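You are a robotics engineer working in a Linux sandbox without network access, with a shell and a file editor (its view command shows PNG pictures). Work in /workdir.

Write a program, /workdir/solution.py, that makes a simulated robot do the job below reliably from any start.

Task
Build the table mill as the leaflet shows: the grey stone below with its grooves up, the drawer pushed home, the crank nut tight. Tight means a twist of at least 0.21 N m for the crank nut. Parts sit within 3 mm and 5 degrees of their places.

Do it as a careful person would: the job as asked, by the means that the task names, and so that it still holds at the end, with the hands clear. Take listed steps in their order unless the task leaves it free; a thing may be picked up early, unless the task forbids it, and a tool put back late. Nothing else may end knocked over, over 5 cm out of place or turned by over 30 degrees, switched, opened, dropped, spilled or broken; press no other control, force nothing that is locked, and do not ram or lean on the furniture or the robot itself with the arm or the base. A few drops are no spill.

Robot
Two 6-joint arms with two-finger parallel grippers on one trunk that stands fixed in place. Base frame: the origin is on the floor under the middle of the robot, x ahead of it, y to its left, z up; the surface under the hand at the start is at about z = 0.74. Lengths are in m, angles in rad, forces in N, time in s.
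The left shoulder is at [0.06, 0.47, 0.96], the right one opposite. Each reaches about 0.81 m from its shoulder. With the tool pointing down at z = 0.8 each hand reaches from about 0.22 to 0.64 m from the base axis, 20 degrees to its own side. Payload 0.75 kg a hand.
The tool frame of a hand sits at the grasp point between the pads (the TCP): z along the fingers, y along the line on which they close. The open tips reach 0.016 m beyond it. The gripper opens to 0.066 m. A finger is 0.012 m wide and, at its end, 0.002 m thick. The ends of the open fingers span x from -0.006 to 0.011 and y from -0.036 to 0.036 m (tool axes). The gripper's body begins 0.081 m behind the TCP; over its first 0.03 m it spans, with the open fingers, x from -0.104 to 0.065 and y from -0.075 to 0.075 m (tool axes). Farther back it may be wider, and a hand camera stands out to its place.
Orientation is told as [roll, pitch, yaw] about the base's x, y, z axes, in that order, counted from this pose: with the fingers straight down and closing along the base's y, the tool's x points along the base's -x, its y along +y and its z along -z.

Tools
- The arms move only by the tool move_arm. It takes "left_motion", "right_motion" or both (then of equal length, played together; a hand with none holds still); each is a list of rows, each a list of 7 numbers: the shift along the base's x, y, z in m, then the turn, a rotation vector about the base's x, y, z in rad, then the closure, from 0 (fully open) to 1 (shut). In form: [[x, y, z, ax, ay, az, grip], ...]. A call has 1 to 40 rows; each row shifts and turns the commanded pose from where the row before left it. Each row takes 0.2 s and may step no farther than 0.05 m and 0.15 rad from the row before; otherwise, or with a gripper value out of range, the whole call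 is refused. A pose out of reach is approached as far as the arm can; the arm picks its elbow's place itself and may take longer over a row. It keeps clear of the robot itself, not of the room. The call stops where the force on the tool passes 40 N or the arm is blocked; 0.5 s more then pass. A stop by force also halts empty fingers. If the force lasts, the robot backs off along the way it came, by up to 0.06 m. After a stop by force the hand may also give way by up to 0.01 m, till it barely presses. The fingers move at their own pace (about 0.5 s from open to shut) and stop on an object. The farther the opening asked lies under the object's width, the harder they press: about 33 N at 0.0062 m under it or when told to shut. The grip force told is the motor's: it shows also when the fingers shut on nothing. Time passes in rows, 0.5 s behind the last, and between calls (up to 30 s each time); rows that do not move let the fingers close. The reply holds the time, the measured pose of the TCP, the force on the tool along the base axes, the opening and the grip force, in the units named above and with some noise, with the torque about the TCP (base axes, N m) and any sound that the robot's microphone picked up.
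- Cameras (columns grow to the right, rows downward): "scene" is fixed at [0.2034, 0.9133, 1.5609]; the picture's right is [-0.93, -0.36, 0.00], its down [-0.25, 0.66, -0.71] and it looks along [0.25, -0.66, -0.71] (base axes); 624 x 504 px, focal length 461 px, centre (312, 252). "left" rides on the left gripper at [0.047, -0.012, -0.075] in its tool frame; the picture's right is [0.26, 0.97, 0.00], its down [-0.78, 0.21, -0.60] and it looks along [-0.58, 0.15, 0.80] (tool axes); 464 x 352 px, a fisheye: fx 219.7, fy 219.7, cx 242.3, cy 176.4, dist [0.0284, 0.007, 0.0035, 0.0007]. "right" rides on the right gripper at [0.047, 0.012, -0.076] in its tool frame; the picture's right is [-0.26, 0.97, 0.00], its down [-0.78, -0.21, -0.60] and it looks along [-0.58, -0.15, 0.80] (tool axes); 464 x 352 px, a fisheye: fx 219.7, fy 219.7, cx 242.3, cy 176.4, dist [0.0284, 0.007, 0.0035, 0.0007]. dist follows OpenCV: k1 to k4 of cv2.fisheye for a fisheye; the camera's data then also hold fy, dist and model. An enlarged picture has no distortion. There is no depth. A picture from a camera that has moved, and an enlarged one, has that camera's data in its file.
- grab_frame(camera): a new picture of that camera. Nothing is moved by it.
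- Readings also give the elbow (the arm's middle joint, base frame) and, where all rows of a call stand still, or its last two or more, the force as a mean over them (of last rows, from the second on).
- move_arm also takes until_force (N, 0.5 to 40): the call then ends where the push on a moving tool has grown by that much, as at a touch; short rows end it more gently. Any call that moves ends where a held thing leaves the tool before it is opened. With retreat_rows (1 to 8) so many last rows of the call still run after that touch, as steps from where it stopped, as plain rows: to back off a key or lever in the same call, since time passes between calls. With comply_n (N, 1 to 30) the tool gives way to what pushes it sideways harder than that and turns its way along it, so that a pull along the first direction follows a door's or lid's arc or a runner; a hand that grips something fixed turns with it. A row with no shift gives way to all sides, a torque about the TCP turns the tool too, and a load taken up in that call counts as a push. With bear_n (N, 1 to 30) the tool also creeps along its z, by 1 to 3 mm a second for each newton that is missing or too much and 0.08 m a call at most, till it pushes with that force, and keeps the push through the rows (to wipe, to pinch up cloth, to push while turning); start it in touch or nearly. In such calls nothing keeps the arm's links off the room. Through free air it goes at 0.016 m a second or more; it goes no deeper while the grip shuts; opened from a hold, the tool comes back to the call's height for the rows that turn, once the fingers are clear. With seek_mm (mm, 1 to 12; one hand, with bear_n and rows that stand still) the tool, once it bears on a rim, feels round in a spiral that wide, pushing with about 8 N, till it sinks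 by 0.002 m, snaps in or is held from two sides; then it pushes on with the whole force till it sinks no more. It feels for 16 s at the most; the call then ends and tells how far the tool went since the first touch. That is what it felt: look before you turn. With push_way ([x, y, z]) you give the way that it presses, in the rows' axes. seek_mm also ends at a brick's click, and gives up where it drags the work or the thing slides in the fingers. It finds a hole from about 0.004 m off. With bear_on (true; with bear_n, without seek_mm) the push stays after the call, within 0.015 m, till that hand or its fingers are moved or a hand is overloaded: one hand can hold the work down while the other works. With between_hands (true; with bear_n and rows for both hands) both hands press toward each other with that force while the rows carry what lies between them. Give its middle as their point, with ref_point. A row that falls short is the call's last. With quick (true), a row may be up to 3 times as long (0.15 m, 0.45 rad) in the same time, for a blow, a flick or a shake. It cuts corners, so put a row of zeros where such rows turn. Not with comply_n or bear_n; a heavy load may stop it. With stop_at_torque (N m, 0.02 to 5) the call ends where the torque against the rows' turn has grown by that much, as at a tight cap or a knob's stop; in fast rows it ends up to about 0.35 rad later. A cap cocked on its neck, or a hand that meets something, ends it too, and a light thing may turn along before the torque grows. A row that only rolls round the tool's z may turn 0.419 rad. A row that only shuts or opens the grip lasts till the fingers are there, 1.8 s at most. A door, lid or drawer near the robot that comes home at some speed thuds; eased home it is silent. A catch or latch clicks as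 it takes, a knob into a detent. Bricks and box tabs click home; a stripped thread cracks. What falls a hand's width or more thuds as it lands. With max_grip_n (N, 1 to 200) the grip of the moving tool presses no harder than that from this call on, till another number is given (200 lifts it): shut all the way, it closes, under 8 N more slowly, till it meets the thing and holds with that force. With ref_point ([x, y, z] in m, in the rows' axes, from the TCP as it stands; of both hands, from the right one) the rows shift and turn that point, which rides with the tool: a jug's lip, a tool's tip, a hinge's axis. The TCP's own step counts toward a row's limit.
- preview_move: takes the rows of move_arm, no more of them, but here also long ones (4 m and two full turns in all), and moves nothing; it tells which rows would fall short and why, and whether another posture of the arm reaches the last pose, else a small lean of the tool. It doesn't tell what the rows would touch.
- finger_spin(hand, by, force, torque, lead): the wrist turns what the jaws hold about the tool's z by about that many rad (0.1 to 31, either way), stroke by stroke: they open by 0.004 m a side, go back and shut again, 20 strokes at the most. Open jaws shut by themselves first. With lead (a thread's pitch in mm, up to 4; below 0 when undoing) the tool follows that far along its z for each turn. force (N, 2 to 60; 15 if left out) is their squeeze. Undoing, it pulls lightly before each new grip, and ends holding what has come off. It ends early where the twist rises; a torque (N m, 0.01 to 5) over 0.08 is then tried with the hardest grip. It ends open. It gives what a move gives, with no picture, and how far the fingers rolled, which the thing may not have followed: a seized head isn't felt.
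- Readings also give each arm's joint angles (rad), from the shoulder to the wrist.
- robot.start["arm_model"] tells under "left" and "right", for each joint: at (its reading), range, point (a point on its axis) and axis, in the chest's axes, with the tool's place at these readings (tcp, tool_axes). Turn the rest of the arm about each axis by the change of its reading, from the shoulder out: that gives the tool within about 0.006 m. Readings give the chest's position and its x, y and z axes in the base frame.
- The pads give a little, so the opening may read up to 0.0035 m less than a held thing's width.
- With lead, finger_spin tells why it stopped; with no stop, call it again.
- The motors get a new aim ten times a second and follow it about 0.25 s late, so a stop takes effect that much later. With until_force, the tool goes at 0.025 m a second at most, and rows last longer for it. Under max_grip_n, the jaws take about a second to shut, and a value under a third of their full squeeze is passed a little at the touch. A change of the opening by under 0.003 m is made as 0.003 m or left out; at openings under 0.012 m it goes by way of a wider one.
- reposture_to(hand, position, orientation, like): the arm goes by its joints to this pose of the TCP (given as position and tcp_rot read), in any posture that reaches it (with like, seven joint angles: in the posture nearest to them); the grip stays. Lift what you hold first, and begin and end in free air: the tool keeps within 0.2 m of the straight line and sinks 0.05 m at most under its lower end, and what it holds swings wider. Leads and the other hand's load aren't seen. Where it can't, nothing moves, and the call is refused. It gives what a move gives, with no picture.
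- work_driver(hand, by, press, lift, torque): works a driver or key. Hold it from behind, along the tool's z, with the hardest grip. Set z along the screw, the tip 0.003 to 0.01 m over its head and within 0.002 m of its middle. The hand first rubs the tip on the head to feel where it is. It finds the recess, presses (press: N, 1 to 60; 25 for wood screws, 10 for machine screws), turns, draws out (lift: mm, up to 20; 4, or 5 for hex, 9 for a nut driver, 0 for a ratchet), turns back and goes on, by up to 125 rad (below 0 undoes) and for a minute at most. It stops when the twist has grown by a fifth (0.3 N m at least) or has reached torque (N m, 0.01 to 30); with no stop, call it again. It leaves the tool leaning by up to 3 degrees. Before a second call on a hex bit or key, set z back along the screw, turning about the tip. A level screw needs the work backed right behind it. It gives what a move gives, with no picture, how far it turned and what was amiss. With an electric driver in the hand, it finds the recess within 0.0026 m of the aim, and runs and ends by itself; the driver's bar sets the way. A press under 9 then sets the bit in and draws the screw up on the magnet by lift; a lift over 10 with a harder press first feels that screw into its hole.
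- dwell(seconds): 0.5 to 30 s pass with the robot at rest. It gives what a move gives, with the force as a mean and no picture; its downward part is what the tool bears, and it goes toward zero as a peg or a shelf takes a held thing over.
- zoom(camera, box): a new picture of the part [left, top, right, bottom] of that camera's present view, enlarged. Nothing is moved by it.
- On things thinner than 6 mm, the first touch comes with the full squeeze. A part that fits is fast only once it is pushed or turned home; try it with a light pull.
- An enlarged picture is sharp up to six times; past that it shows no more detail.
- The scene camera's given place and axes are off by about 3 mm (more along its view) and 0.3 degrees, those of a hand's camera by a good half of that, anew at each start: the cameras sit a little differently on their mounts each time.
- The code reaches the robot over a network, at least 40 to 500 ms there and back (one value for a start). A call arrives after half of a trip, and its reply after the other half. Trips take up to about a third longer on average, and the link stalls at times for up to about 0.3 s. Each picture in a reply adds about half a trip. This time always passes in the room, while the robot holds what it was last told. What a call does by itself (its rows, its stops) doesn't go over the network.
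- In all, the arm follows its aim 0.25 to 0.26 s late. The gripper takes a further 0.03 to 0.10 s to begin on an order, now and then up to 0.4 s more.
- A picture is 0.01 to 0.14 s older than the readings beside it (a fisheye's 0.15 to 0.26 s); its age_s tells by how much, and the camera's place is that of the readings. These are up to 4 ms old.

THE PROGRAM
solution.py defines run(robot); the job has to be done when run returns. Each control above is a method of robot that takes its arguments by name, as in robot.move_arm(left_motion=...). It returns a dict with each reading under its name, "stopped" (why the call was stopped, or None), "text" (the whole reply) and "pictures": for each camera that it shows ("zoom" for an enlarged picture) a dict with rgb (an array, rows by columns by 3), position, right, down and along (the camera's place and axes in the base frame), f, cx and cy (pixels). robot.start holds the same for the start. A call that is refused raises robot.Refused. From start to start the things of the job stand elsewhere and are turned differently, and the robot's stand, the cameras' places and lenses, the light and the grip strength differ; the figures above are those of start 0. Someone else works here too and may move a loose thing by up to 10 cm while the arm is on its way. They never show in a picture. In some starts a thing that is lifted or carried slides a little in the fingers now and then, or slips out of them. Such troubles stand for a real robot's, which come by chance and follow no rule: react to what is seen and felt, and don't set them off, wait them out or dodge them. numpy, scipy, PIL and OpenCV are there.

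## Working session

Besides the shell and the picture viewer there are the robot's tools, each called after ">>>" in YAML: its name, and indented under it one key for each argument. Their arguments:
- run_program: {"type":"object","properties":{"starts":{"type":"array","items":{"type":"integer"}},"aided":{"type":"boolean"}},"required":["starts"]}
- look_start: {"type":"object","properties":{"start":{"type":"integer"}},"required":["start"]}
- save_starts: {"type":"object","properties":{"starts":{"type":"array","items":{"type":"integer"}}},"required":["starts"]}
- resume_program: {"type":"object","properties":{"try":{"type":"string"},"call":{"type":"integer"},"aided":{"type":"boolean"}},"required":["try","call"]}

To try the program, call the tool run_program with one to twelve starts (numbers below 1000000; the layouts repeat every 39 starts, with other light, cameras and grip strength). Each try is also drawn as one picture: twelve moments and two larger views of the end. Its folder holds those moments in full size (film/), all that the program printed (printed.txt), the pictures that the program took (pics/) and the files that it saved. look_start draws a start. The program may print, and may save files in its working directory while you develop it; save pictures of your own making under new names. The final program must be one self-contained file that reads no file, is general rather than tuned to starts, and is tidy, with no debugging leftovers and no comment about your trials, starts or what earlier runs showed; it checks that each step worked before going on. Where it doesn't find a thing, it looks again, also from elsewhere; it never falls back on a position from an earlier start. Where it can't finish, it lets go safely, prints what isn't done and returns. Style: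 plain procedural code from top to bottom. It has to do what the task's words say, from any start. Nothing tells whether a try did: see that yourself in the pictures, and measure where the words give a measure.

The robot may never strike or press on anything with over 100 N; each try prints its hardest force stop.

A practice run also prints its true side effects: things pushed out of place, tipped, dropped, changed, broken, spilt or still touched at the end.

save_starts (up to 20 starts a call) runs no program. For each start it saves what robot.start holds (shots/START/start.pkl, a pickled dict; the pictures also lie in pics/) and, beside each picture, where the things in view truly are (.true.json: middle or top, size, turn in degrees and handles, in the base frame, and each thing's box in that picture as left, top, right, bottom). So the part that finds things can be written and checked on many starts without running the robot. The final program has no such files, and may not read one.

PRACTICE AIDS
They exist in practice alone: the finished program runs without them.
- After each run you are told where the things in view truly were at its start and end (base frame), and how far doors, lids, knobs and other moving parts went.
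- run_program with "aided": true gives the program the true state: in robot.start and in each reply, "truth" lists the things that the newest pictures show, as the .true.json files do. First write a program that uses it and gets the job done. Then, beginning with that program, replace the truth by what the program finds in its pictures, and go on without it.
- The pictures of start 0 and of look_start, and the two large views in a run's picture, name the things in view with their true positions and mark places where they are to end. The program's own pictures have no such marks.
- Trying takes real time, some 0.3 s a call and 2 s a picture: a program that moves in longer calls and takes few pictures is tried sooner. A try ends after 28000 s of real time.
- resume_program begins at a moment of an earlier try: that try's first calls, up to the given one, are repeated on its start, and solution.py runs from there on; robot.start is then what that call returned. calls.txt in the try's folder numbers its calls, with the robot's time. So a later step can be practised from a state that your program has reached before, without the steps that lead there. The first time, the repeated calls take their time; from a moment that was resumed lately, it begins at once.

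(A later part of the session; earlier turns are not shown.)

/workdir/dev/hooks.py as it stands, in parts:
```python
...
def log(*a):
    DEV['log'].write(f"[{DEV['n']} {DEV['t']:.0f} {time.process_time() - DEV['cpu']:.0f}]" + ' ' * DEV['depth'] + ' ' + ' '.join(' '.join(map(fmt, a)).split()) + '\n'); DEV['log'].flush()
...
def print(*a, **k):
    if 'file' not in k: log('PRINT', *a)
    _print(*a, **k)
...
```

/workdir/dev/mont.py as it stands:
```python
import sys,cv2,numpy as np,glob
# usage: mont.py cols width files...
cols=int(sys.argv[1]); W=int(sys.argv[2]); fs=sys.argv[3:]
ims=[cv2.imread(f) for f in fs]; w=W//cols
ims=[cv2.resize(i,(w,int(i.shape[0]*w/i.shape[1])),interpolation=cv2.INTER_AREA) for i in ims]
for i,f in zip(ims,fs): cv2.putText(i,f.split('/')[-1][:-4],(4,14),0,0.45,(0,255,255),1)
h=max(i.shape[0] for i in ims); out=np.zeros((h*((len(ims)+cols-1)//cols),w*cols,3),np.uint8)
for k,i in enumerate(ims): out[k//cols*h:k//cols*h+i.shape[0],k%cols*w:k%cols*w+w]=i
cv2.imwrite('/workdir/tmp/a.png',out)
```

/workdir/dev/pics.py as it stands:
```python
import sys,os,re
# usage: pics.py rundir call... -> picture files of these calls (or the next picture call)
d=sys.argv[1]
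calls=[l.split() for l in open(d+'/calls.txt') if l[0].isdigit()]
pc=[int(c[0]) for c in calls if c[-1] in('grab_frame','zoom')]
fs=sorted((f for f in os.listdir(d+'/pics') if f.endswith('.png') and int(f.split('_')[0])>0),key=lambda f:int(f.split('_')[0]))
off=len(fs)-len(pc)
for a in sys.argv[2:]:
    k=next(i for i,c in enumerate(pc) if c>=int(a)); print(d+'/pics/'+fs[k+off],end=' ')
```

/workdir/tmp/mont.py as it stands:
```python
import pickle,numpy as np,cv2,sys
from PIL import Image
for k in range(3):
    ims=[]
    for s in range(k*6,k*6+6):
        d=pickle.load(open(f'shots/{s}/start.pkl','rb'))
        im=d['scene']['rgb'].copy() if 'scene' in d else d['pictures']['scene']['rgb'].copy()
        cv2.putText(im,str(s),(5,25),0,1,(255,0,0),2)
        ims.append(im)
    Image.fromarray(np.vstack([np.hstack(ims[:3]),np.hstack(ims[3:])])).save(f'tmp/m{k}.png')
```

>>> run_program:
  starts: [50,62,40,43,48,49,58,66,73]

```text
start 50: the program ran to its end; ended at 3397 s after 2293 calls; force stops 6, the hardest at 41 N; side effects: none; picture: runs/040_start50/film.png
truly, at the start (base frame, m): flour drawer middle [0.353, -0.488, 0.768], turned 180.0 degrees; bed stone middle [0.585, 0.18, 0.764], turned 46.0 degrees; mill spindle middle [0.4, 0.37, 0.784], turned -90.0 degrees; iron rynd middle [0.454, 0.416, 0.759], turned 2.0 degrees; runner stone middle [0.443, 0.25, 0.767], turned 178.0 degrees; stone case middle [0.593, 0.366, 0.789], turned 31.0 degrees; brass damsel middle [0.388, 0.423, 0.779], turned 3.0 degrees; turned leg middle [0.4, -0.315, 0.817], turned -90.0 degrees; turned leg middle [0.4, -0.365, 0.817], turned -90.0 degrees; turned leg middle [0.4, -0.415, 0.817], turned -90.0 degrees; turned leg middle [0.4, -0.465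, 0.817], turned -90.0 degrees; hopper frame middle [0.592, -0.448, 0.758], turned -144.0 degrees; mill hopper middle [0.615, -0.255, 0.788], turned -90.0 degrees; hopper lid middle [0.481, -0.254, 0.767], turned -12.0 degrees; crank handle middle [0.335, 0.215, 0.775], turned -95.0 degrees; crank nut middle [0.41, -0.125, 0.761], turned -90.0 degrees
truly, at the end (base frame, m): flour drawer middle [0.509, 0.01, 0.776], turned -89.0 degrees; runner stone middle [0.568, 0.014, 0.853], turned -120.0 degrees; stone case middle [0.566, 0.013, 0.849], turned 91.0 degrees; turned leg middle [0.636, -0.055, 0.862], turned 2.0 degrees; turned leg middle [0.634, 0.082, 0.862], turned 5.0 degrees; turned leg middle [0.498, 0.079, 0.862], turned 30.0 degrees; turned leg middle [0.501, -0.057, 0.862], turned -133.0 degrees; hopper frame middle [0.568, 0.012, 0.918], turned -89.0 degrees; mill hopper middle [0.567, 0.012, 0.946], turned -89.0 degrees; hopper lid middle [0.566, 0.012, 0.99], turned 90.0 degrees; crank handle middle [0.57, -0.136, 0.841], turned -91.0 degrees; crank nut middle [0.57, -0.128, 0.841], turned 52.0 degrees
Trying anew: the left arm stopped in row 4 (left hand): the held thing left the tool.
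Trying anew: the left arm stopped in row 4 (left hand): the force on the tool passed its limit at 40 N (the readings are from after the stop).
Trying anew: the left arm stopped in row 3 (left hand): the force on the tool passed its limit at 40 N (the readings are from after the stop).
Trying anew: the left arm stopped in row 6 (left hand): the force on the tool passed its limit at 40 N (the readings are from after the stop).
Trying anew: the left arm stopped in row 4 (left hand): the force on the tool passed its limit at 40 N (the readings are from after the stop).
Trying anew: the left arm stopped in row 4 (left hand): the force on the tool passed its limit at 40 N (the readings are from after the stop).
Trying anew: the bed had to be laid down again.
Trying anew: something is in the way of the case.
Trying anew: something is in the way of the case.
Trying anew: something is in the way of the case.
Trying anew: something is in the way of the case.
Trying anew: something is in the way of the case.
Trying anew: something is in the way of the case.
Trying anew: the left arm is at the end of its reach.
Trying anew: the right arm stopped in row 6 (right hand): the force on the tool passed its limit at 41 N (the readings are from after the stop).
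The mill is built and its nut is tight.

start 62: the program ran to its end; ended at 1614 s after 1023 calls; force stops 0; side effects: none; picture: runs/040_start62/film.png
truly, at the start (base frame, m): flour drawer middle [0.3, 0.182, 0.768], turned 54.0 degrees; bed stone middle [0.571, 0.351, 0.764], turned -58.0 degrees; mill spindle middle [0.35, 0.52, 0.784], turned -90.0 degrees; iron rynd middle [0.319, 0.47, 0.759], turned 80.0 degrees; runner stone middle [0.415, 0.335, 0.767], turned -90.0 degrees; stone case middle [0.584, 0.532, 0.789], turned 72.0 degrees; brass damsel middle [0.375, 0.577, 0.779], turned 128.0 degrees; turned leg middle [0.35, -0.165, 0.817], turned -90.0 degrees; turned leg middle [0.35, -0.215, 0.817], turned -90.0 degrees; turned leg middle [0.35, -0.265, 0.817], turned -90.0 degrees; turned leg middle [0.35, -0.315, 0.817], turned -90.0 degrees; hopper frame middle [0.484, -0.269, 0.758], turned -109.0 degrees; mill hopper middle [0.695, -0.082, 0.778], turned 18.0 degrees; hopper lid middle [0.455, -0.075, 0.767], turned -90.0 degrees; crank handle middle [0.282, 0.316, 0.775], turned -77.0 degrees; crank nut middle [0.36, 0.025, 0.761], turned -90.0 degrees
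truly, at the end (base frame, m): flour drawer middle [0.467, 0.156, 0.776], turned -90.0 degrees; runner stone middle [0.525, 0.155, 0.853], turned 47.0 degrees; stone case middle [0.525, 0.156, 0.849], turned 136.0 degrees; brass damsel middle [0.525, 0.154, 0.877], turned 160.0 degrees; turned leg middle [0.593, 0.087, 0.862], turned -31.0 degrees; turned leg middle [0.593, 0.223, 0.862], turned -90.0 degrees; turned leg middle [0.457, 0.223, 0.862], turned -119.0 degrees; turned leg middle [0.457, 0.088, 0.862], turned 29.0 degrees; hopper frame middle [0.526, 0.155, 0.918], turned -90.0 degrees; mill hopper middle [0.732, -0.073, 0.776], turned -159.0 degrees; hopper lid middle [0.455, -0.075, 0.767], turned -90.0 degrees; crank handle middle [0.282, 0.316, 0.775], turned -77.0 degrees; crank nut middle [0.36, 0.025, 0.761], turned -90.0 degrees
Trying anew: the left arm stopped in row 6 (left hand): the held thing left the tool.
Trying anew: the right arm stopped in row 7 (right hand): the held thing left the tool.
Trying anew: no hand can get at the hopper.
Trying anew: no hand can get at the hopper.
Trying anew: no hand can get at the hopper.
Trying anew: no hand can get at the hopper.
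Trying anew: no hand can get at the hopper.
Trying anew: no hand can get at the hopper.
Trying anew: no hand can get at the hopper.
Trying anew: no hand can get at the hopper.
Not done: hopper, crank, lid, nut, tightening.

start 40: the program ran to its end; ended at 2130 s after 1475 calls; force stops 0; side effects: none; picture: runs/040_start40/film.png
truly, at the start (base frame, m): flour drawer middle [0.348, -0.08, 0.768], turned -90.0 degrees; bed stone middle [0.578, 0.381, 0.764], turned -179.0 degrees; mill spindle middle [0.35, 0.52, 0.784], turned -90.0 degrees; iron rynd middle [0.275, 0.506, 0.757], turned -17.0 degrees; runner stone middle [0.415, 0.335, 0.767], turned -90.0 degrees; stone case middle [0.464, 0.552, 0.789], turned -89.0 degrees; brass damsel middle [0.299, 0.422, 0.779], turned 154.0 degrees; turned leg middle [0.35, -0.165, 0.817], turned -90.0 degrees; turned leg middle [0.35, -0.215, 0.817], turned -90.0 degrees; turned leg middle [0.35, -0.265, 0.817], turned -90.0 degrees; turned leg middle [0.35, -0.315, 0.817], turned -90.0 degrees; hopper frame middle [0.571, -0.333, 0.758], turned 105.0 degrees; mill hopper middle [0.565, -0.105, 0.788], turned -90.0 degrees; hopper lid middle [0.455, -0.075, 0.767], turned -90.0 degrees; crank handle middle [0.289, 0.182, 0.775], turned 122.0 degrees; crank nut middle [0.36, 0.025, 0.761], turned -90.0 degrees
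truly, at the end (base frame, m): flour drawer middle [0.467, 0.155, 0.776], turned -90.0 degrees; runner stone middle [0.526, 0.154, 0.853], turned 0.0 degrees; stone case middle [0.525, 0.154, 0.849], turned -45.0 degrees; turned leg middle [0.594, 0.087, 0.862], turned -29.0 degrees; turned leg middle [0.594, 0.223, 0.862], turned -103.0 degrees; turned leg middle [0.458, 0.222, 0.862], turned 0.0 degrees; turned leg middle [0.457, 0.088, 0.862], turned 29.0 degrees; hopper frame middle [0.526, 0.155, 0.918], turned -90.0 degrees; mill hopper middle [0.525, 0.154, 0.946], turned -1.0 degrees; hopper lid middle [0.526, 0.155, 0.99], turned -91.0 degrees; crank handle middle [0.525, 0.006, 0.841], turned -90.0 degrees; crank nut middle [0.525, 0.015, 0.841], turned -137.0 degrees
Trying anew: the leg is not where it should be.
The mill is built and its nut is tight.

start 43: the program ran to its end; ended at 971 s after 796 calls; force stops 0; side effects: quern leg1 is still touched; picture: runs/040_start43/film.png
truly, at the start (base frame, m): flour drawer middle [0.306, 0.061, 0.768], turned 105.0 degrees; bed stone middle [0.612, 0.271, 0.764], turned -114.0 degrees; mill spindle middle [0.35, 0.47, 0.784], turned -90.0 degrees; iron rynd middle [0.405, 0.42, 0.759], turned 143.0 degrees; runner stone middle [0.415, 0.285, 0.767], turned -90.0 degrees; stone case middle [0.593, 0.461, 0.789], turned 51.0 degrees; brass damsel middle [0.413, 0.483, 0.779], turned -147.0 degrees; turned leg middle [0.35, -0.215, 0.817], turned -90.0 degrees; turned leg middle [0.35, -0.265, 0.817], turned -90.0 degrees; turned leg middle [0.35, -0.315, 0.817], turned -90.0 degrees; turned leg middle [0.35, -0.365, 0.817], turned -90.0 degrees; hopper frame middle [0.577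, -0.344, 0.758], turned 79.0 degrees; mill hopper middle [0.582, -0.147, 0.788], turned -159.0 degrees; hopper lid middle [0.455, -0.125, 0.767], turned -90.0 degrees; crank handle middle [0.286, 0.221, 0.775], turned 89.0 degrees; crank nut middle [0.36, -0.025, 0.761], turned -90.0 degrees
truly, at the end (base frame, m): flour drawer middle [0.467, 0.106, 0.776], turned -90.0 degrees; iron rynd middle [0.525, 0.105, 0.843], turned -98.0 degrees; runner stone middle [0.524, 0.106, 0.853], turned 13.0 degrees; stone case middle [0.525, 0.106, 0.849], turned 45.0 degrees; brass damsel middle [0.526, 0.106, 0.877], turned 81.0 degrees; turned leg middle [0.593, 0.037, 0.862], turned 0.0 degrees; turned leg middle [0.355, -0.209, 0.872], turned -93.0 degrees; turned leg middle [0.35, -0.315, 0.817], turned -90.0 degrees; turned leg middle [0.35, -0.365, 0.817], turned -90.0 degrees; hopper frame middle [0.577, -0.344, 0.758], turned 79.0 degrees; mill hopper middle [0.582, -0.147, 0.788], turned -159.0 degrees; hopper lid middle [0.455, -0.125, 0.767], turned -90.0 degrees; crank handle middle [0.286, 0.221, 0.775], turned 89.0 degrees; crank nut middle [0.36, -0.025, 0.761], turned -90.0 degrees; mill parts board middle [0.455, 0.06, 0.758], turned -90.0 degrees; mill frame middle [0.49, 0.06, 0.801], turned -90.0 degrees
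Trying anew: there is no place to put the leg down.
Trying anew: there is no place to put the leg down.
Trying anew: there is no place to put the leg down.
Trying anew: there is no place to put the leg down.
Trying anew: there is no place to put the leg down.
Trying anew: there is no place to put the leg down.
Trying anew: there is no place to put the leg down.
Trying anew: there is no place to put the leg down.
Trying anew: there is no place to put the leg down.
Not done: leg2, leg3, leg4, frame, hopper, crank, lid, nut, tightening.

start 48: the program ran to its end; ended at 1764 s after 1181 calls; force stops 0; side effects: none; picture: runs/040_start48/film.png
truly, at the start (base frame, m): flour drawer middle [0.348, -0.08, 0.768], turned -90.0 degrees; bed stone middle [0.534, 0.357, 0.764], turned -176.0 degrees; mill spindle middle [0.35, 0.52, 0.784], turned -90.0 degrees; iron rynd middle [0.325, 0.585, 0.757], turned -68.0 degrees; runner stone middle [0.415, 0.335, 0.767], turned -90.0 degrees; stone case middle [0.59, 0.572, 0.786], turned -169.0 degrees; brass damsel middle [0.291, 0.223, 0.779], turned 143.0 degrees; turned leg middle [0.35, -0.165, 0.817], turned -90.0 degrees; turned leg middle [0.35, -0.215, 0.817], turned -90.0 degrees; turned leg middle [0.35, -0.265, 0.817], turned -90.0 degrees; turned leg middle [0.35, -0.315, 0.817], turned -90.0 degrees; hopper frame middle [0.513, -0.311, 0.758], turned 94.0 degrees; mill hopper middle [0.565, -0.105, 0.788], turned -90.0 degrees; hopper lid middle [0.455, -0.075, 0.767], turned -90.0 degrees; crank handle middle [0.436, 0.558, 0.775], turned 13.0 degrees; crank nut middle [0.36, 0.025, 0.761], turned -90.0 degrees
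truly, at the end (base frame, m): flour drawer middle [0.467, 0.157, 0.776], turned -90.0 degrees; stone case middle [0.525, 0.155, 0.849], turned 134.0 degrees; turned leg middle [0.593, 0.224, 0.862], turned -104.0 degrees; turned leg middle [0.457, 0.224, 0.862], turned 7.0 degrees; turned leg middle [0.457, 0.087, 0.862], turned -149.0 degrees; hopper frame middle [0.526, 0.156, 0.918], turned -90.0 degrees; mill hopper middle [0.525, 0.155, 0.946], turned 90.0 degrees; hopper lid middle [0.455, -0.075, 0.767], turned -90.0 degrees; crank handle middle [0.338, 0.292, 0.775], turned 132.0 degrees; crank nut middle [0.36, 0.025, 0.761], turned -90.0 degrees
Trying anew: there is no clear way for the left arm.
Trying anew: there is no clear way for the left arm.
Trying anew: there is no clear way for the left arm.
Trying anew: there is no clear way for the left arm.
Trying anew: there is no clear way for the left arm.
Trying anew: there is no clear way for the left arm.
Trying anew: there is no clear way for the left arm.
Trying anew: there is no clear way for the left arm.
Trying anew: there is no clear way for the left arm.
Not done: crank, lid, nut, tightening.

start 49: the program ran to its end; ended at 2379 s after 1637 calls; force stops 0; side effects: none; picture: runs/040_start49/film.png
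truly, at the start (base frame, m): flour drawer middle [0.327, -0.091, 0.768], turned -67.0 degrees; bed stone middle [0.636, 0.319, 0.763], turned 82.0 degrees; mill spindle middle [0.35, 0.52, 0.784], turned -90.0 degrees; iron rynd middle [0.288, 0.111, 0.759], turned -28.0 degrees; runner stone middle [0.415, 0.335, 0.767], turned -90.0 degrees; stone case middle [0.544, 0.535, 0.789], turned 105.0 degrees; brass damsel middle [0.443, 0.414, 0.779], turned 44.0 degrees; turned leg middle [0.35, -0.165, 0.817], turned -90.0 degrees; turned leg middle [0.35, -0.215, 0.817], turned -90.0 degrees; turned leg middle [0.35, -0.265, 0.817], turned -90.0 degrees; turned leg middle [0.35, -0.315, 0.817], turned -90.0 degrees; hopper frame middle [0.5, -0.326, 0.758], turned 99.0 degrees; mill hopper middle [0.605, -0.159, 0.788], turned -167.0 degrees; hopper lid middle [0.455, -0.075, 0.767], turned -90.0 degrees; crank handle middle [0.309, 0.44, 0.775], turned 107.0 degrees; crank nut middle [0.36, 0.025, 0.761], turned -90.0 degrees
truly, at the end (base frame, m): flour drawer middle [0.467, 0.155, 0.776], turned -90.0 degrees; runner stone middle [0.526, 0.153, 0.853], turned 151.0 degrees; stone case middle [0.526, 0.154, 0.849], turned 90.0 degrees; brass damsel middle [0.526, 0.154, 0.877], turned -30.0 degrees; turned leg middle [0.593, 0.085, 0.862], turned -29.0 degrees; turned leg middle [0.594, 0.22, 0.862], turned -104.0 degrees; turned leg middle [0.458, 0.221, 0.862], turned -120.0 degrees; turned leg middle [0.457, 0.086, 0.862], turned 28.0 degrees; hopper frame middle [0.526, 0.153, 0.918], turned 89.0 degrees; mill hopper middle [0.526, 0.154, 0.946], turned -91.0 degrees; hopper lid middle [0.526, 0.154, 0.99], turned -91.0 degrees; crank handle middle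 [0.525, 0.004, 0.841], turned -88.0 degrees; crank nut middle [0.524, 0.013, 0.841], turned -74.0 degrees
Trying anew: the damsel is not where it should be.
The mill is built and its nut is tight.

start 58: the program ran to its end; ended at 2338 s after 1478 calls; force stops 0; side effects: none; picture: runs/040_start58/film.png
truly, at the start (base frame, m): flour drawer middle [0.348, -0.08, 0.768], turned -90.0 degrees; bed stone middle [0.575, 0.355, 0.764], turned 158.0 degrees; mill spindle middle [0.35, 0.52, 0.784], turned -90.0 degrees; iron rynd middle [0.31, 0.176, 0.759], turned -5.0 degrees; runner stone middle [0.415, 0.335, 0.767], turned -90.0 degrees; stone case middle [0.545, 0.495, 0.789], turned -90.0 degrees; brass damsel middle [0.532, 0.614, 0.749], turned 179.0 degrees; turned leg middle [0.35, -0.165, 0.817], turned -90.0 degrees; turned leg middle [0.35, -0.215, 0.817], turned -90.0 degrees; turned leg middle [0.35, -0.265, 0.817], turned -90.0 degrees; turned leg middle [0.35, -0.315, 0.817], turned -90.0 degrees; hopper frame middle [0.523, -0.29, 0.758], turned 53.0 degrees; mill hopper middle [0.62, -0.096, 0.788], turned -1.0 degrees; hopper lid middle [0.455, -0.075, 0.767], turned -90.0 degrees; crank handle middle [0.287, 0.499, 0.775], turned 101.0 degrees; crank nut middle [0.36, 0.025, 0.761], turned -90.0 degrees
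truly, at the end (base frame, m): flour drawer middle [0.467, 0.156, 0.776], turned -90.0 degrees; runner stone middle [0.524, 0.156, 0.853], turned 166.0 degrees; stone case middle [0.524, 0.156, 0.849], turned 135.0 degrees; brass damsel middle [0.525, 0.157, 0.877], turned -68.0 degrees; turned leg middle [0.592, 0.088, 0.862], turned -63.0 degrees; turned leg middle [0.593, 0.223, 0.862], turned -121.0 degrees; turned leg middle [0.457, 0.224, 0.862], turned -121.0 degrees; turned leg middle [0.457, 0.088, 0.862], turned -155.0 degrees; hopper frame middle [0.543, 0.183, 0.903], turned 111.0 degrees; mill hopper middle [0.344, 0.507, 0.788], turned -68.0 degrees; hopper lid middle [0.455, -0.075, 0.767], turned -90.0 degrees; crank handle middle [0.525, 0.008, 0.841], turned -90.0 degrees; crank nut middle [0.36, 0.025, 0.761], turned -90.0 degrees
Trying anew: the hopper is not to be found.
Trying anew: the left hand missed the frame.
Trying anew: the left hand missed the frame.
Trying anew: there is no clear way for the left arm.
Trying anew: the damsel is not to be found.
Trying anew: the damsel is not where it should be.
Trying anew: the damsel is not to be found.
Trying anew: the damsel has moved.
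Trying anew: no hand can get at the damsel.
Trying anew: no hand can get at the damsel.
Trying anew: no hand can get at the damsel.
Not done: damsel, frame, hopper, lid, nut, tightening.

start 66: the program ran to its end; ended at 1039 s after 695 calls; force stops 0; side effects: none; picture: runs/040_start66/film.png
truly, at the start (base frame, m): flour drawer middle [0.336, -0.119, 0.768], turned -35.0 degrees; bed stone middle [0.662, 0.28, 0.764], turned 4.0 degrees; mill spindle middle [0.4, 0.47, 0.784], turned -90.0 degrees; iron rynd middle [0.368, 0.391, 0.759], turned -164.0 degrees; runner stone middle [0.41, 0.287, 0.767], turned -107.0 degrees; stone case middle [0.617, 0.454, 0.789], turned 44.0 degrees; brass damsel middle [0.446, 0.515, 0.779], turned 9.0 degrees; turned leg middle [0.4, -0.215, 0.817], turned -90.0 degrees; turned leg middle [0.4, -0.265, 0.817], turned -90.0 degrees; turned leg middle [0.4, -0.315, 0.817], turned -90.0 degrees; turned leg middle [0.4, -0.365, 0.817], turned -90.0 degrees; hopper frame middle [0.58, -0.377, 0.758], turned 34.0 degrees; mill hopper middle [0.646, -0.144, 0.788], turned 3.0 degrees; hopper lid middle [0.505, -0.125, 0.767], turned -90.0 degrees; crank handle middle [0.307, 0.497, 0.766], turned -93.0 degrees; crank nut middle [0.41, -0.025, 0.761], turned -90.0 degrees
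truly, at the end (base frame, m): flour drawer middle [0.517, 0.105, 0.776], turned -90.0 degrees; bed stone middle [0.574, 0.105, 0.824], turned 5.0 degrees; mill spindle middle [0.574, 0.106, 0.828], turned 121.0 degrees; runner stone middle [0.574, 0.105, 0.853], turned 104.0 degrees; stone case middle [0.415, 0.304, 0.789], turned 45.0 degrees; brass damsel middle [0.446, 0.515, 0.779], turned 9.0 degrees; turned leg middle [0.4, -0.215, 0.817], turned -90.0 degrees; turned leg middle [0.4, -0.265, 0.817], turned -90.0 degrees; turned leg middle [0.4, -0.315, 0.817], turned -90.0 degrees; turned leg middle [0.4, -0.365, 0.817], turned -90.0 degrees; hopper frame middle [0.58, -0.377, 0.758], turned 34.0 degrees; mill hopper middle [0.646, -0.144, 0.788], turned 3.0 degrees; hopper lid middle [0.505, -0.125, 0.767], turned -90.0 degrees; crank handle middle [0.307, 0.497, 0.766], turned -93.0 degrees
Trying anew: something is in the way of the case.
Trying anew: something is in the way of the case.
Trying anew: no hand can get at the drawer.
Trying anew: no hand can get at the drawer.
Trying anew: no hand can get at the drawer.
Trying anew: no hand can get at the drawer.
Trying anew: no hand can get at the drawer.
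Trying anew: no hand can get at the drawer.
Trying anew: no hand can get at the drawer.
Not done: drawer, case, damsel, leg1, leg2, leg3, leg4, frame, hopper, crank, lid, nut, tightening.

start 73: the program ran to its end; ended at 1718 s after 1088 calls; force stops 0; side effects: none; picture: runs/040_start73/film.png
truly, at the start (base frame, m): flour drawer middle [0.282, -0.081, 0.768], turned -179.0 degrees; bed stone middle [0.611, 0.347, 0.764], turned -71.0 degrees; mill spindle middle [0.35, 0.52, 0.784], turned -90.0 degrees; iron rynd middle [0.274, 0.456, 0.757], turned -114.0 degrees; runner stone middle [0.415, 0.335, 0.767], turned -90.0 degrees; stone case middle [0.519, 0.593, 0.787], turned -103.0 degrees; brass damsel middle [0.287, 0.573, 0.779], turned 30.0 degrees; turned leg middle [0.35, -0.165, 0.817], turned -90.0 degrees; turned leg middle [0.35, -0.215, 0.817], turned -90.0 degrees; turned leg middle [0.35, -0.265, 0.817], turned -90.0 degrees; turned leg middle [0.35, -0.315, 0.817], turned -90.0 degrees; hopper frame middle [0.492, -0.304, 0.758], turned -116.0 degrees; mill hopper middle [0.582, -0.107, 0.788], turned 159.0 degrees; hopper lid middle [0.455, -0.075, 0.767], turned -90.0 degrees; crank handle middle [0.316, 0.336, 0.775], turned -90.0 degrees; crank nut middle [0.36, 0.025, 0.761], turned -90.0 degrees
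truly, at the end (base frame, m): flour drawer middle [0.467, 0.156, 0.776], turned -90.0 degrees; runner stone middle [0.525, 0.154, 0.853], turned 151.0 degrees; stone case middle [0.524, 0.155, 0.849], turned -90.0 degrees; brass damsel middle [0.525, 0.154, 0.877], turned 122.0 degrees; turned leg middle [0.593, 0.087, 0.862], turned -30.0 degrees; turned leg middle [0.593, 0.222, 0.862], turned -104.0 degrees; turned leg middle [0.458, 0.222, 0.862], turned -120.0 degrees; turned leg middle [0.457, 0.087, 0.862], turned 23.0 degrees; hopper frame middle [0.525, 0.155, 0.918], turned -90.0 degrees; mill hopper middle [0.524, 0.154, 0.946], turned -90.0 degrees; hopper lid middle [0.455, -0.075, 0.767], turned -90.0 degrees; crank handle middle [0.316, 0.336, 0.775], turned -90.0 degrees; crank nut middle [0.36, 0.025, 0.761], turned -90.0 degrees
Trying anew: no hand can get at the leg.
Trying anew: no hand can get at the leg.
Trying anew: no hand can get at the leg.
Trying anew: no hand can get at the leg.
Trying anew: no hand can get at the leg.
Trying anew: no hand can get at the leg.
Trying anew: no hand can get at the leg.
Trying anew: no hand can get at the leg.
Trying anew: no hand can get at the leg.
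Not done: leg1, crank, lid, nut, tightening.
```

```bash
cd /workdir; cat > dev/ctx.sh <<'E'
#!/bin/bash
# ctx.sh run pattern before after [nth]
f=/workdir/runs/$1/log.txt; n=$(grep -nE "$2" $f | sed -n "${5:-1}p" | cut -d: -f1); sed -n "$((n-$3>0?n-$3:1)),$((n+$4))p" $f | cut -c1-${W:-170}
E
chmod +x dev/ctx.sh; dev/ctx.sh 040_start73 "no hand can get" 22 1; echo; dev/ctx.sh 040_start66 "in the way" 14 0; echo;  dev/ctx.sh 040_start66 "no hand can get" 18 0
```

```text
[945 1494 201]   OFF hopper [-0.6 -0.7 4.2 15.2 -13.2] yaw 0.6 left
[946 1497 201]   slide (1) left left -0.0 [0.4 0.1 0.1 8.6 7.7 -3.3] [-1.6 -0.2 0.5]
[946 1497 201]   settle (0) left [0.4 0.1 0.1 8.6 7.7 -3.3]
[947 1497 202]   calibrate left True score 0.70/211 [0.6 -0.1 -0.4 -0.8 2 0.5] r [0.8 0.4 -0.3 -0.9 4.1 1.7]
[948 1497 202]   calibrate right True score 0.63/688 [0.4 0 -0.2 0.1 0.7 0.7] r [0.4 -0.2 -0.2 -1 0.9 1.6]
[949 1497 204]   measure hopper True score 0.64 l:0.59/300 r:0.66/300 s:0.68/300 moved [-0.1 0.2 0.2 0.5 -0.6 -0.4]
[949 1497 204]   OFF hopper [-0.8 -0.6 0.8 10.4 -11.8] yaw 0.2 left
[950 1503 204]   relax (1) left [-3.2 1.4 0.3]
[951 1504 204]   set_opening (1) left 14.1 -> 14.0
[953 1507 204]   slide (2) left left 0.7 [-0.9 1.2 0.4 -2.7 -19.7 9.4] [-4.4 1.2 -3.2]
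[955 1511 204]   slide (2) left left -0.1 [0.2 0 -0.1 -5.8 -27.8 8.9] [-0.1 -1.2 -4.3]
[956 1511 204]   calibrate left True score 0.68/355 [0.3 0.6 -0.1 -1.1 1.3 0.7] r [0.6 0.8 -0.2 -1.5 3.2 1.5]
[957 1511 204]   calibrate right True score 0.64/699 [0.3 -0.1 0 -0.1 0 0.3] r [0.6 -0.3 -0.1 -1 0.7 1.7]
[958 1511 205]   measure hopper True score 0.67 l:0.61/300 r:0.65/300 s:0.75/300 moved [0.6 0.1 0 11.3 6.5 8.3]
[958 1511 205]   OFF hopper [-0.5 -0.3 0 2.7 -0.9] yaw 0.3 free
[959 1511 205]  check_base 0.66/700 [-0.1 0 -0.2]
[963 1526 207] calibrate left True score 0.66/621 [0.4 0 -0.6 0.6 -1.7 -0.7] r [0.4 0 -0.6 0.6 -1.6 -0.7]
[964 1526 208] measure leg1 True score 0.46 l:0.67/43 s:0.38/106 moved [-1.1 7.7 1.7 23.1 14.3 -0.4]
[964 1526 208] OFF leg1 [-1.5 9.3 2.1 26.4 2.6] yaw -0.7 free
[964 1526 208] > mount leg1
[966 1526 208]  all_in_place (2) True
[966 1526 219]  plan_fetching (0) leg1 inf None
[966 1526 219]  ! Setback no hand can get at the leg
[966 1526 219] PRINT Trying anew: no hand can get at the leg.

[499 791 165]   settle (1) left [1 -0.1 0.9 -1.2 -3 -0.6]
[502 795 165]   slide (3) left left 0.4 [0 -0.2 -0.5 3.2 7 4.4] [0.8 -0.4 2.6]
[502 795 165]   settle (0) left [0 -0.2 -0.5 3.2 7 4.4]
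[503 797 165]   set_opening (1) left 0.0 -> 36.5
[509 805 165]   slide (6) left left -3.5 [-4.6 0.3 -3.5 -3.7 -28.2 -7.6] [-6.5 0.9 -2.9]
[509 805 165]  > set_down left 0.064 0.008 0
[510 813 166]   travel (1) left [-0.7 -0.3 1.5 -25.9 -1.9 -8.1]
[512 816 166]   calibrate left True score 0.66/388 [0.4 0.5 0.8 0.8 -0.8 0.9] r [0.4 0.5 0.7 0.9 -0.7 0.8]
[513 816 166]   calibrate right True score 0.63/445 [0.5 0.1 0.2 -1.9 -1.1 0.2] r [0.3 -0.1 0.1 -2.4 -0.4 0.2]
[514 816 169]   measure case True score 0.58 l:0.72/233 r:0.49/300 s:0.55/300 moved [0.3 0.4 0.6 -1.3 -0.9 -3.7]
[514 816 169]   OFF case [-0.2 3.7 92.2 25.8 10.6] yaw 0.3 left
[515 820 169]   settle (1) left [-0.9 1.3 0.2 6.8 4.6 -2.8]
[521 830 169]   slide (6) left left 15.7 [-2.3 0.7 -15.7 17.9 21.7 -10.9] [-5.2 4.4 -0.1]
[527 838 169]   slide (6) left left -4.0 [-2 0 -4 -0.8 -4.6 2.1] [-12 9 -5.2]
[527 838 169]   ! Setback something is in the way of the case

[582 920 180]  measure leg2 True score 0.77 s:0.78/99 s:0.80/114 s:0.73/90 moved [0.1 0.1 -0.1 -0.1 0.1 0]
[582 920 180]  measure leg3 True score 0.84 s:0.82/113 s:0.85/125 s:0.86/125 moved [0 -0.1 -0.2 -2.8 2.7 0]
[582 920 180]  measure leg4 True score 0.85 s:0.86/114 s:0.83/125 s:0.85/127 moved [0 0 -0.1 -1 1.7 0]
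[582 920 180]  measure frame True score 0.86 s:0.86/300 s:0.86/300 moved [0.3 0.1 -0.3 -0.2 -0.4 -0.2]
[582 920 180]  measure hopper True score 0.75 s:0.72/267 s:0.73/300 s:0.75/300 s:0.77/300 moved [0.1 0 -0.1 -0.1 0.3 0.3]
[582 920 180]  measure crank True score 0.60 s:0.59/145 s:0.60/163 moved [0.1 0.2 -0.1 -0.5 -1.1 0.6]
[582 920 181]  measure lid True score 0.80 s:0.69/197 s:0.81/219 s:0.88/238 moved [0.2 0.2 -0.2 0.3 -0.1 0]
[582 920 181]  measure nut True score 0.80 s:0.77/47 s:0.80/52 s:0.83/59 s:0.79/54 moved [0.2 -0.2 -0.1 -0.2 4.7 121]
[582 920 181] > put_away left
[583 935 182]  travel (1) left [5 -2.8 5.3 39.9 -9.3 5.8]
[594 950 182]  slide (11) left left 19.0 [-0.9 -0.4 -19.1 -0.7 23.3 3.9] [-5.4 3.3 22.8]
[595 951 182]  relax (1) left [4 -3.4 -2.1]
[596 952 182]  set_opening (1) left 47.5 -> 47.8
[598 954 182]  slide (2) left left 0.6 [-0.3 0.8 0.8 -8.8 -8 0] [-0.1 1.2 -4.6]
[600 958 182]  slide (2) left left 0.5 [0.4 -0.3 0.4 -8 -9 -0.4] [-0.7 0.1 -4.8]
[600 958 182] > mount drawer
[602 958 182]  all_in_place (2) True
[602 958 184]  plan_fetching (0) drawer inf None
[602 958 184]  ! Setback no hand can get at the drawer
```

```bash
cd /workdir; dev/ctx.sh 040_start66 "in the way" 0 18 3 | grep -v calib; dev/ctx.sh 040_start66 "in the way" 10 0 4| grep -v calib; grep -h -B8 "in the way" runs/040_start50/log.txt | grep -E "slide|OFF" | head -20 | cut -c1-150; python3 dev/mont.py 3 1500 $(python3 dev/pics.py runs/040_start73 960 963 964) $(python3 dev/pics.py runs/040_start66 522 571 572)
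```

```text
[527 838 169] PRINT Trying anew: something is in the way of the case.
[527 838 169] > take_stock
[529 850 169]  travel (2) right [1.2 3.3 -14.6 6.2 2 12.3]
[530 850 169]  check_base 0.61/700 [0 0 0]
[533 850 171]  measure case True score 0.60 l:0.60/233 s:0.60/300 moved [-0.3 -0.1 -0.3 -0.8 -0.1 0.1]
[533 850 171]  OFF case [4.4 0.9 115.6 -9.2 -22.4] yaw 0.6 left
[542 850 171]  measure damsel True score 0.58 s:0.61/83 s:0.57/91 s:0.58/96 moved [0 0.1 -0.1 0.1 -2 0]
[542 850 171]  measure leg1 True score 0.82 s:0.83/107 s:0.82/117 s:0.81/121 moved [0 0.1 -0.2 -0.2 0.6 0]
[542 850 171]  measure leg2 True score 0.79 s:0.81/110 s:0.82/124 s:0.73/91 moved [0 0.1 -0.1 -0.4 0.1 0]
[542 850 171]  measure leg3 True score 0.77 s:0.77/112 s:0.78/125 s:0.77/126 moved [0.1 0.2 -0.2 1.1 0.7 0]
[542 850 171]  measure leg4 True score 0.81 s:0.81/114 s:0.82/123 s:0.81/125 moved [0.2 0.2 -0.2 0.2 -1.8 0]
[542 850 172]  measure frame True score 0.84 s:0.84/300 s:0.83/300 moved [0.3 0.3 -0.4 0.6 -0.2 0.2]
[542 850 172]  measure hopper True score 0.75 s:0.72/267 s:0.73/300 s:0.75/300 s:0.76/300 moved [-0.2 -0.1 0.1 0 -0.3 -0.1]
[542 850 172]  measure crank True score 0.60 s:0.59/148 s:0.60/166 moved [0 0.1 -0.2 -3.4 -9.1 9.9]
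[542 850 172]  measure lid True score 0.80 s:0.70/198 s:0.81/219 s:0.89/238 moved [0.2 0.2 -0.3 0.1 0 0]
[542 850 172] > mount case
[544 850 172]  all_in_place (2) True
[544 850 172]  > set_down left 0.064 0.008 0
[544 850 172]  all_in_place (2) True
[544 850 172]  > set_down left 0.064 0.008 0
[545 860 172]   travel (1) left [-3.4 -1.6 6.7 -5 -6.2 0.3]
[550 871 176]   measure case True score 0.58 l:0.61/233 r:0.56/300 s:0.56/300 moved [0.2 0 -0.1 1.1 1.1 1.6]
[550 871 176]   OFF case [-0.6 2.2 83.3 6.9 16.6] yaw 0.1 left
[551 876 176]   settle (1) left [-1.8 1.6 1.4 3.7 -5.3 0.4]
[557 886 176]   slide (6) left left 10.4 [-1.5 1.2 -10.4 17.8 7.9 -5.1] [-10.4 9.1 -2.1]
[563 895 176]   slide (6) left left -3.8 [-0.5 1.7 -3.8 -2.7 -3.9 -2.7] [-9.3 6.9 -6]
[563 895 176]   ! Setback something is in the way of the case
[865 1402 366]   OFF case [1 3.2 83.2 59.5 -18.4] yaw 0.3 left
[874 1417 366]   slide (5) left left 20.3 [-0.3 0.4 -20.3 9 22.1 -8.4] [-3.8 3.5 -0.4]
[879 1424 366]   slide (5) left left -1.9 [-1.8 0.6 -1.9 7.4 -2.2 -8.8] [-11.9 13.7 -5.2]
[900 1448 374]   OFF case [-2.1 4.1 78.7 12 21.5] yaw -0.3 left
[907 1460 374]   slide (3) left left 39.7 [0.8 0.3 -39.7 3.1 -0.8 -2.8] [-11 11.6 -2.9]
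[913 1468 374]   slide (6) left left -1.0 [-0.4 1 -1 9.6 2.3 -9.2] [-8.9 9.8 -5.3]
[934 1491 381]   OFF case [-2 2.9 88.1 4.6 2.7] yaw -0.8 left
[941 1504 381]   slide (6) left left 8.9 [-0.6 0.5 -8.9 -2.4 1.9 -3.7] [-7.3 7.8 -3.1]
[946 1510 381]   slide (5) left left -5.6 [-1.8 0.7 -5.6 11.5 2.2 0.9] [-12.8 12.8 -5.6]
[967 1533 389]   OFF case [-1.2 3 76.9 12.5 19.5] yaw -0.4 left
[972 1543 389]   slide (4) left left 28.4 [-0.4 0.8 -28.4 9.2 16.5 10.1] [-4.7 5.2 -2.2]
[978 1551 389]   slide (6) left left -2.7 [-0.6 0.4 -2.7 13.7 8.1 -10.9] [-12.3 13.8 -6.6]
[999 1574 397]   OFF case [-2.1 4 73 18.4 18.6] yaw -0.5 left
[1007 1589 397]   slide (4) left left 22.4 [-0.6 0.9 -22.5 9.1 25.6 -5.9] [-9.2 12.4 -2.7]
[1013 1597 397]   slide (6) left left -0.4 [-1.2 0.7 -0.4 7.1 -2.6 -1.2] [-12.4 13.1 -6.2]
[1034 1619 404]   OFF case [1.4 2.9 77.6 11.3 10.1] yaw 0.2 left
[1041 1632 404]   slide (6) left left 13.7 [-2 0.3 -13.7 7.9 8.2 12.3] [-9.9 8.7 -3.1]
[1047 1640 404]   slide (6) left left -2.0 [-0.8 0.8 -2 7.8 0.9 -8.6] [-12 11.6 -5.4]
```

View /workdir/tmp/a.png

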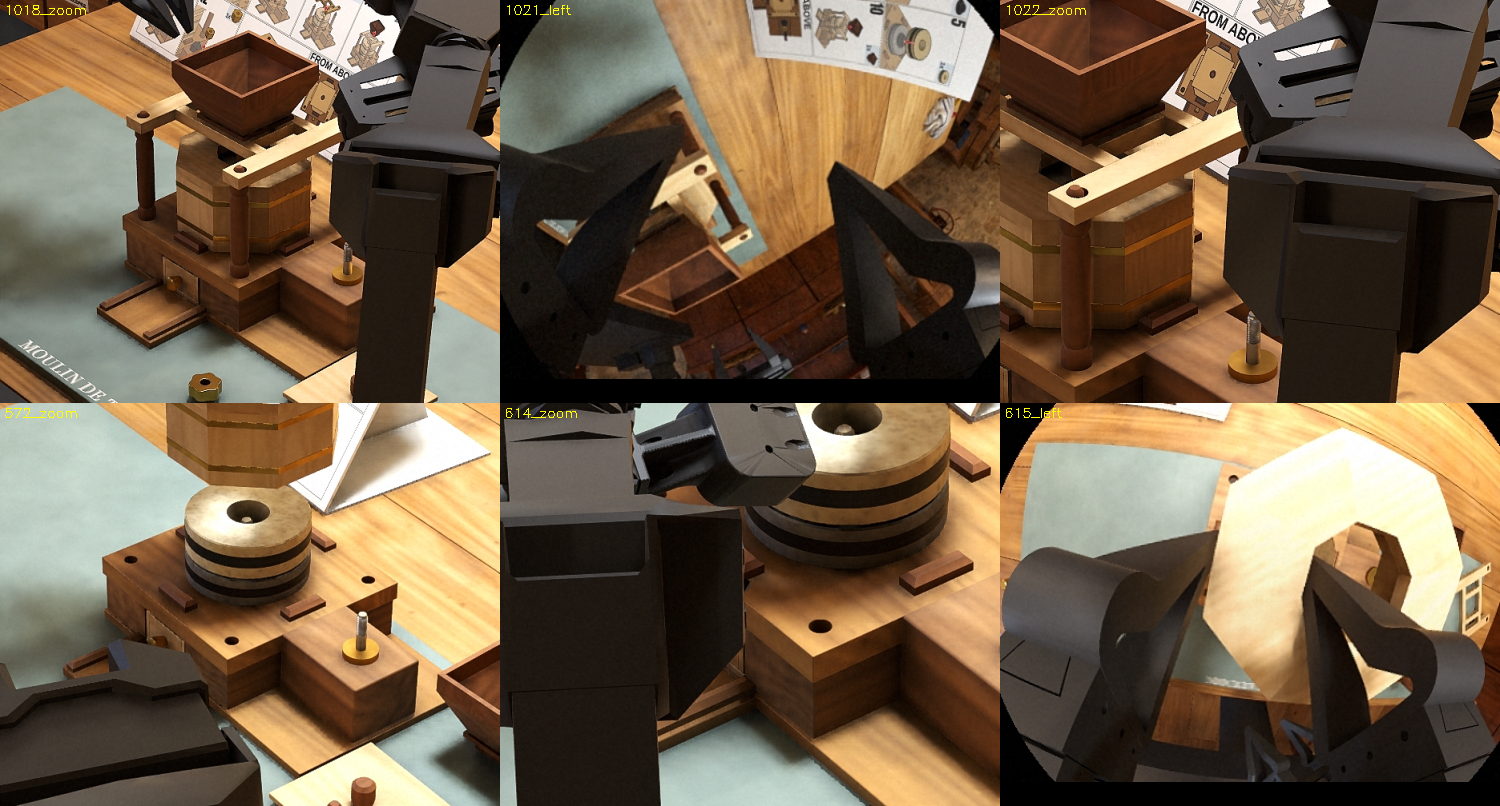

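```bash
cd /workdir; dev/ctx.sh 040_start43 "no place" 22 0 | grep -v calib; echo; dev/ctx.sh 040_start48 "no clear way" 16 0 | grep -v calib;  echo; dev/ctx.sh 040_start58 "hopper is not to be" 24 12 | grep -v calib
```

```text
[639 876 189]   measure leg2 True score 0.63 r:0.62/191 l:0.70/79 s:0.58/107 moved [-0.3 -0.3 0.3 -9.7 13.7 1.2]
[642 882 189]   settle (3) right [-2.3 -1.8 -2.2 -5.2 11.2 0.4]
[645 882 191]   measure leg2 True score 0.62 r:0.62/197 l:0.70/78 s:0.57/109 moved [-0.4 -0.5 0.4 -19.3 18.2 1.5]
[648 889 191]   settle (3) right [-0.4 -0.5 0 -11.2 5.9 -0.8]
[651 889 194]   measure leg2 True score 0.63 r:0.65/197 l:0.70/79 s:0.55/108 moved [0 -0.1 2.8 -5.5 0.2 3.3]
[654 895 194]   settle (3) right [4.6 4.1 6.6 13.4 -19.3 3.1]
[657 895 199]   measure leg2 True score 0.59 r:0.56/217 l:0.68/67 s:0.61/90 moved [1 0.9 9.5 51 -56.9 35.4]
[658 901 199]   relax (1) right [5.2 3.5 -1.3]
[662 906 199]   slide (4) right left -0.8 [-1.3 -1 -0.8 13.2 -9.8 -5.3] [-0.9 0.5 -4.1]
[665 906 201]   measure leg2 True score 0.60 r:0.61/217 l:0.63/80 s:0.55/108 moved [0.1 0.1 0 2.3 -0.7 4.1]
[667 912 201]   slide (2) right left -0.2 [-0.7 -0.2 -0.2 1.9 -2.4 2.3] [0.4 -0.1 -5.2]
[667 912 202]  > put_away right
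[667 912 202]   ! Setback there is no place to put the leg down

[1013 1594 284]   travel (1) left [-3.1 0 -6.3 15.7 -10.9 -12.4]
[1015 1594 286]   measure crank True score 0.59 l:0.54/87 s:0.61/300 moved [-0.1 0.1 -0.1 0 6.2 -1.3]
[1016 1598 286]   settle (1) left [-0.9 0.9 -0.7 4.5 -2.3 2.5]
[1018 1601 286]   slide (2) left left -0.4 [0.5 0.3 0.6 7.3 -5.6 11.7] [1.1 0 2.5]
[1019 1601 287]   measure crank True score 0.56 l:0.56/115 moved [0 0.5 -0.3 -1.3 1.1 -8.6]
[1020 1603 287]   settle (1) left [1 0.7 2.7 4.8 -12.7 2.6]
[1022 1606 287]   slide (2) left left -0.4 [0.6 0.6 0.9 5.6 -20.2 2.7] [-6.8 -0.9 2.9]
[1022 1606 287]   settle (0) left [0.6 0.6 0.9 5.6 -20.2 2.7]
[1023 1607 287]   set_opening (1) left 0.0 -> 15.2
[1027 1613 287]   slide (4) left left -0.8 [0.1 -0.6 -0.8 -6.7 -6.3 -10.5] [4.9 -0.6 -6.2]
[1029 1613 288]   measure crank True score 0.59 l:0.49/119 s:0.63/300 moved [1 -2.3 0.2 -2.2 1.2 11.4]
[1029 1613 288]  > set_down left 0.032 0.032 0
[1030 1621 288]   travel (1) right [2.5 1.8 -7.2 -45.7 -19.2 -27.1]
[1030 1621 290]   ! Setback there is no clear way for the left arm

[1049 1428 343]   measure crank True score 0.53 l:0.51/145 r:0.55/115 moved [4.8 -0.4 1.7 28.9 110.4 -104.7]
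[1049 1428 343]   OFF crank [-0.3 0.6 25.3 33.1 99.2] yaw -6.2 left
[1052 1433 343]   slide (3) left left 0.3 [2.8 2.1 -0.3 4.2 -8.9 25.5] [0.9 -5.2 3.2]
[1055 1436 343]   settle (3) left [1.3 1.8 -0.4 4.1 -5.3 -1]
[1057 1436 344]   measure crank True score 0.51 l:0.55/145 r:0.46/95 moved [0 -0.2 -0.6 -12.8 -15.7 6.3]
[1057 1436 344]   OFF crank [0.4 0.2 0.8 -12.3 -9.4] yaw 0.5 left
[1058 1438 344]   relax (1) left [-2.8 1.9 -0.1]
[1059 1439 344]   set_opening (1) left 26.1 -> 26.1
[1063 1444 344]   slide (4) left left -2.9 [0.3 1.9 -3.2 -9.6 -7.9 -6.6] [6.7 -12.2 -3.6]
[1065 1447 344]   slide (2) left left -0.0 [-0.7 -0.2 -0.3 -10.2 -8.6 -6.1] [7.2 -11.9 -2.8]
[1067 1447 346]   measure crank True score 0.58 l:0.62/97 r:0.55/153 moved [1.1 3.1 0.3 7.9 7.9 3.9]
[1067 1447 346]   OFF crank [0.2 0.6 0.4 -5 -4.9] yaw 0.5 free
[1068 1447 348]  check_base 0.42/700 [0 0 0]
[1073 1461 351] measure hopper False score 0.07 l:0.09/300 s:0.06/300 moved [0 0 0 0 0 0]
[1073 1461 351] OFF hopper [1.3 0.5 0.6 0.8 -0.4] yaw -0.2 free
[1073 1461 351] > mount hopper
[1075 1461 351]  all_in_place (2) True
[1075 1461 351]  ! Setback the hopper is not to be found
[1075 1461 351] PRINT Trying anew: the hopper is not to be found.
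[1075 1461 351] > take_stock
[1076 1469 351]  travel (1) left [1.7 -1.9 -5.9 24.3 -28.1 -6]
[1077 1474 351]  travel (1) right [-0.9 -2.3 -7.2 -51 3.9 -7.3]
[1078 1474 353]  check_base 0.42/700 [0 0 0]
[1083 1488 364]  measure frame False score 0.08 l:0.11/300 s:0.06/300 moved [0 0 0 0 0 0]
[1083 1488 364]  OFF frame [0.2 0.1 0.4 -3.1 -1.3] yaw -0.2 free
[1092 1488 364]  measure lid True score 0.73 s:0.72/170 s:0.73/146 s:0.80/118 s:0.74/169 moved [0.1 -1.2 -0.8 -1.2 -6 0.6]
[1092 1488 365]  measure nut True score 0.76 s:0.81/72 s:0.75/78 s:0.72/69 s:0.77/64 moved [0.1 -0.1 -0.1 -1.6 -3.2 1.3]
[1092 1488 373]  finds frame False 0.07@[537. 148.] 0.01@[477. 125.] -0.00@[554. 134.] -0.00@[ 402. -273.] -0.00@[556. 132.]
[1092 1488 373]  finds hopper False 0.01@[715. 289.] 0.01@[717. 289.] -0.01@[503. -71.] -0.03@[538. 156.] -0.10@[ 426. -335.]
```

```bash
cd /workdir; grep -nE "> (mount|take|set_down|hand_over)|check_base|plan_fetch|OFF frame.*free|OFF hopper.*free|REPLY" runs/040_start58/log.txt | sed -n '/mount frame/,/mount hopper.*xx/p' | head -24 | cut -c1-150; python3 - <<'E'
import subprocess
L=[l.split() for l in open('/workdir/runs/040_start58/calls.txt') if l[0].isdigit()]
print([int(l[0]) for l in L if 985<int(l[0])<1075 and l[-1]=='zoom'])
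E
```

```text
731:[824 1138 288] > mount frame
733:[826 1138 290]  plan_fetching (0) frame 6.4 right tilt 7 camz 0.13 w 22.0 at [-55.9 68 17.6]
734:[826 1138 290]  > take frame 0.045
749:[846 1166 293]  > hand_over right
773:[870 1199 294]  > set_down left 0.015 0.015
817:[919 1251 307]   OFF frame [0.2 0 0.4 -3.1 -1.3] yaw -0.2 free
818:[920 1251 307]  check_base 0.67/700 [0 0 -0.2]
819:[921 1251 307] > mount hopper
821:[923 1251 308]  plan_fetching (0) hopper 4.4 right tilt 38 camz -0.61 w 4.0 at [-4.1 -46 74.5]
822:[923 1251 308]  > take hopper 0.045
837:[942 1275 309]  > hand_over right
860:[966 1309 314]  > set_down left 0.017 0.014 0
898:[1005 1351 330]   OFF hopper [1.4 0.5 0.6 0.8 -0.4] yaw -0.2 free
899:[1006 1351 330]  check_base 0.67/700 [0.1 0 0.4]
900:[1007 1351 330] > mount crank
902:[1009 1351 331]  plan_fetching (0) crank 4.1 left tilt 45 camz 0.71 w 15.0 at [51.1 -7.2 33.9]
903:[1009 1351 331]  > take crank 0.045
918:[1026 1379 335]  > set_down left 0.032 0.032 0
953:[1068 1447 348]  check_base 0.42/700 [0 0 0]
956:[1073 1461 351] OFF hopper [1.3 0.5 0.6 0.8 -0.4] yaw -0.2 free
957:[1073 1461 351] > mount hopper
961:[1075 1461 351] > take_stock
964:[1078 1474 353]  check_base 0.42/700 [0 0 0]
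967:[1083 1488 364]  OFF frame [0.2 0.1 0.4 -3.1 -1.3] yaw -0.2 free
[988, 989, 994, 995, 1004, 1005, 1006, 1007, 1008, 1009, 1012, 1026, 1032, 1037, 1049, 1057, 1067, 1068, 1069, 1073, 1074]
```

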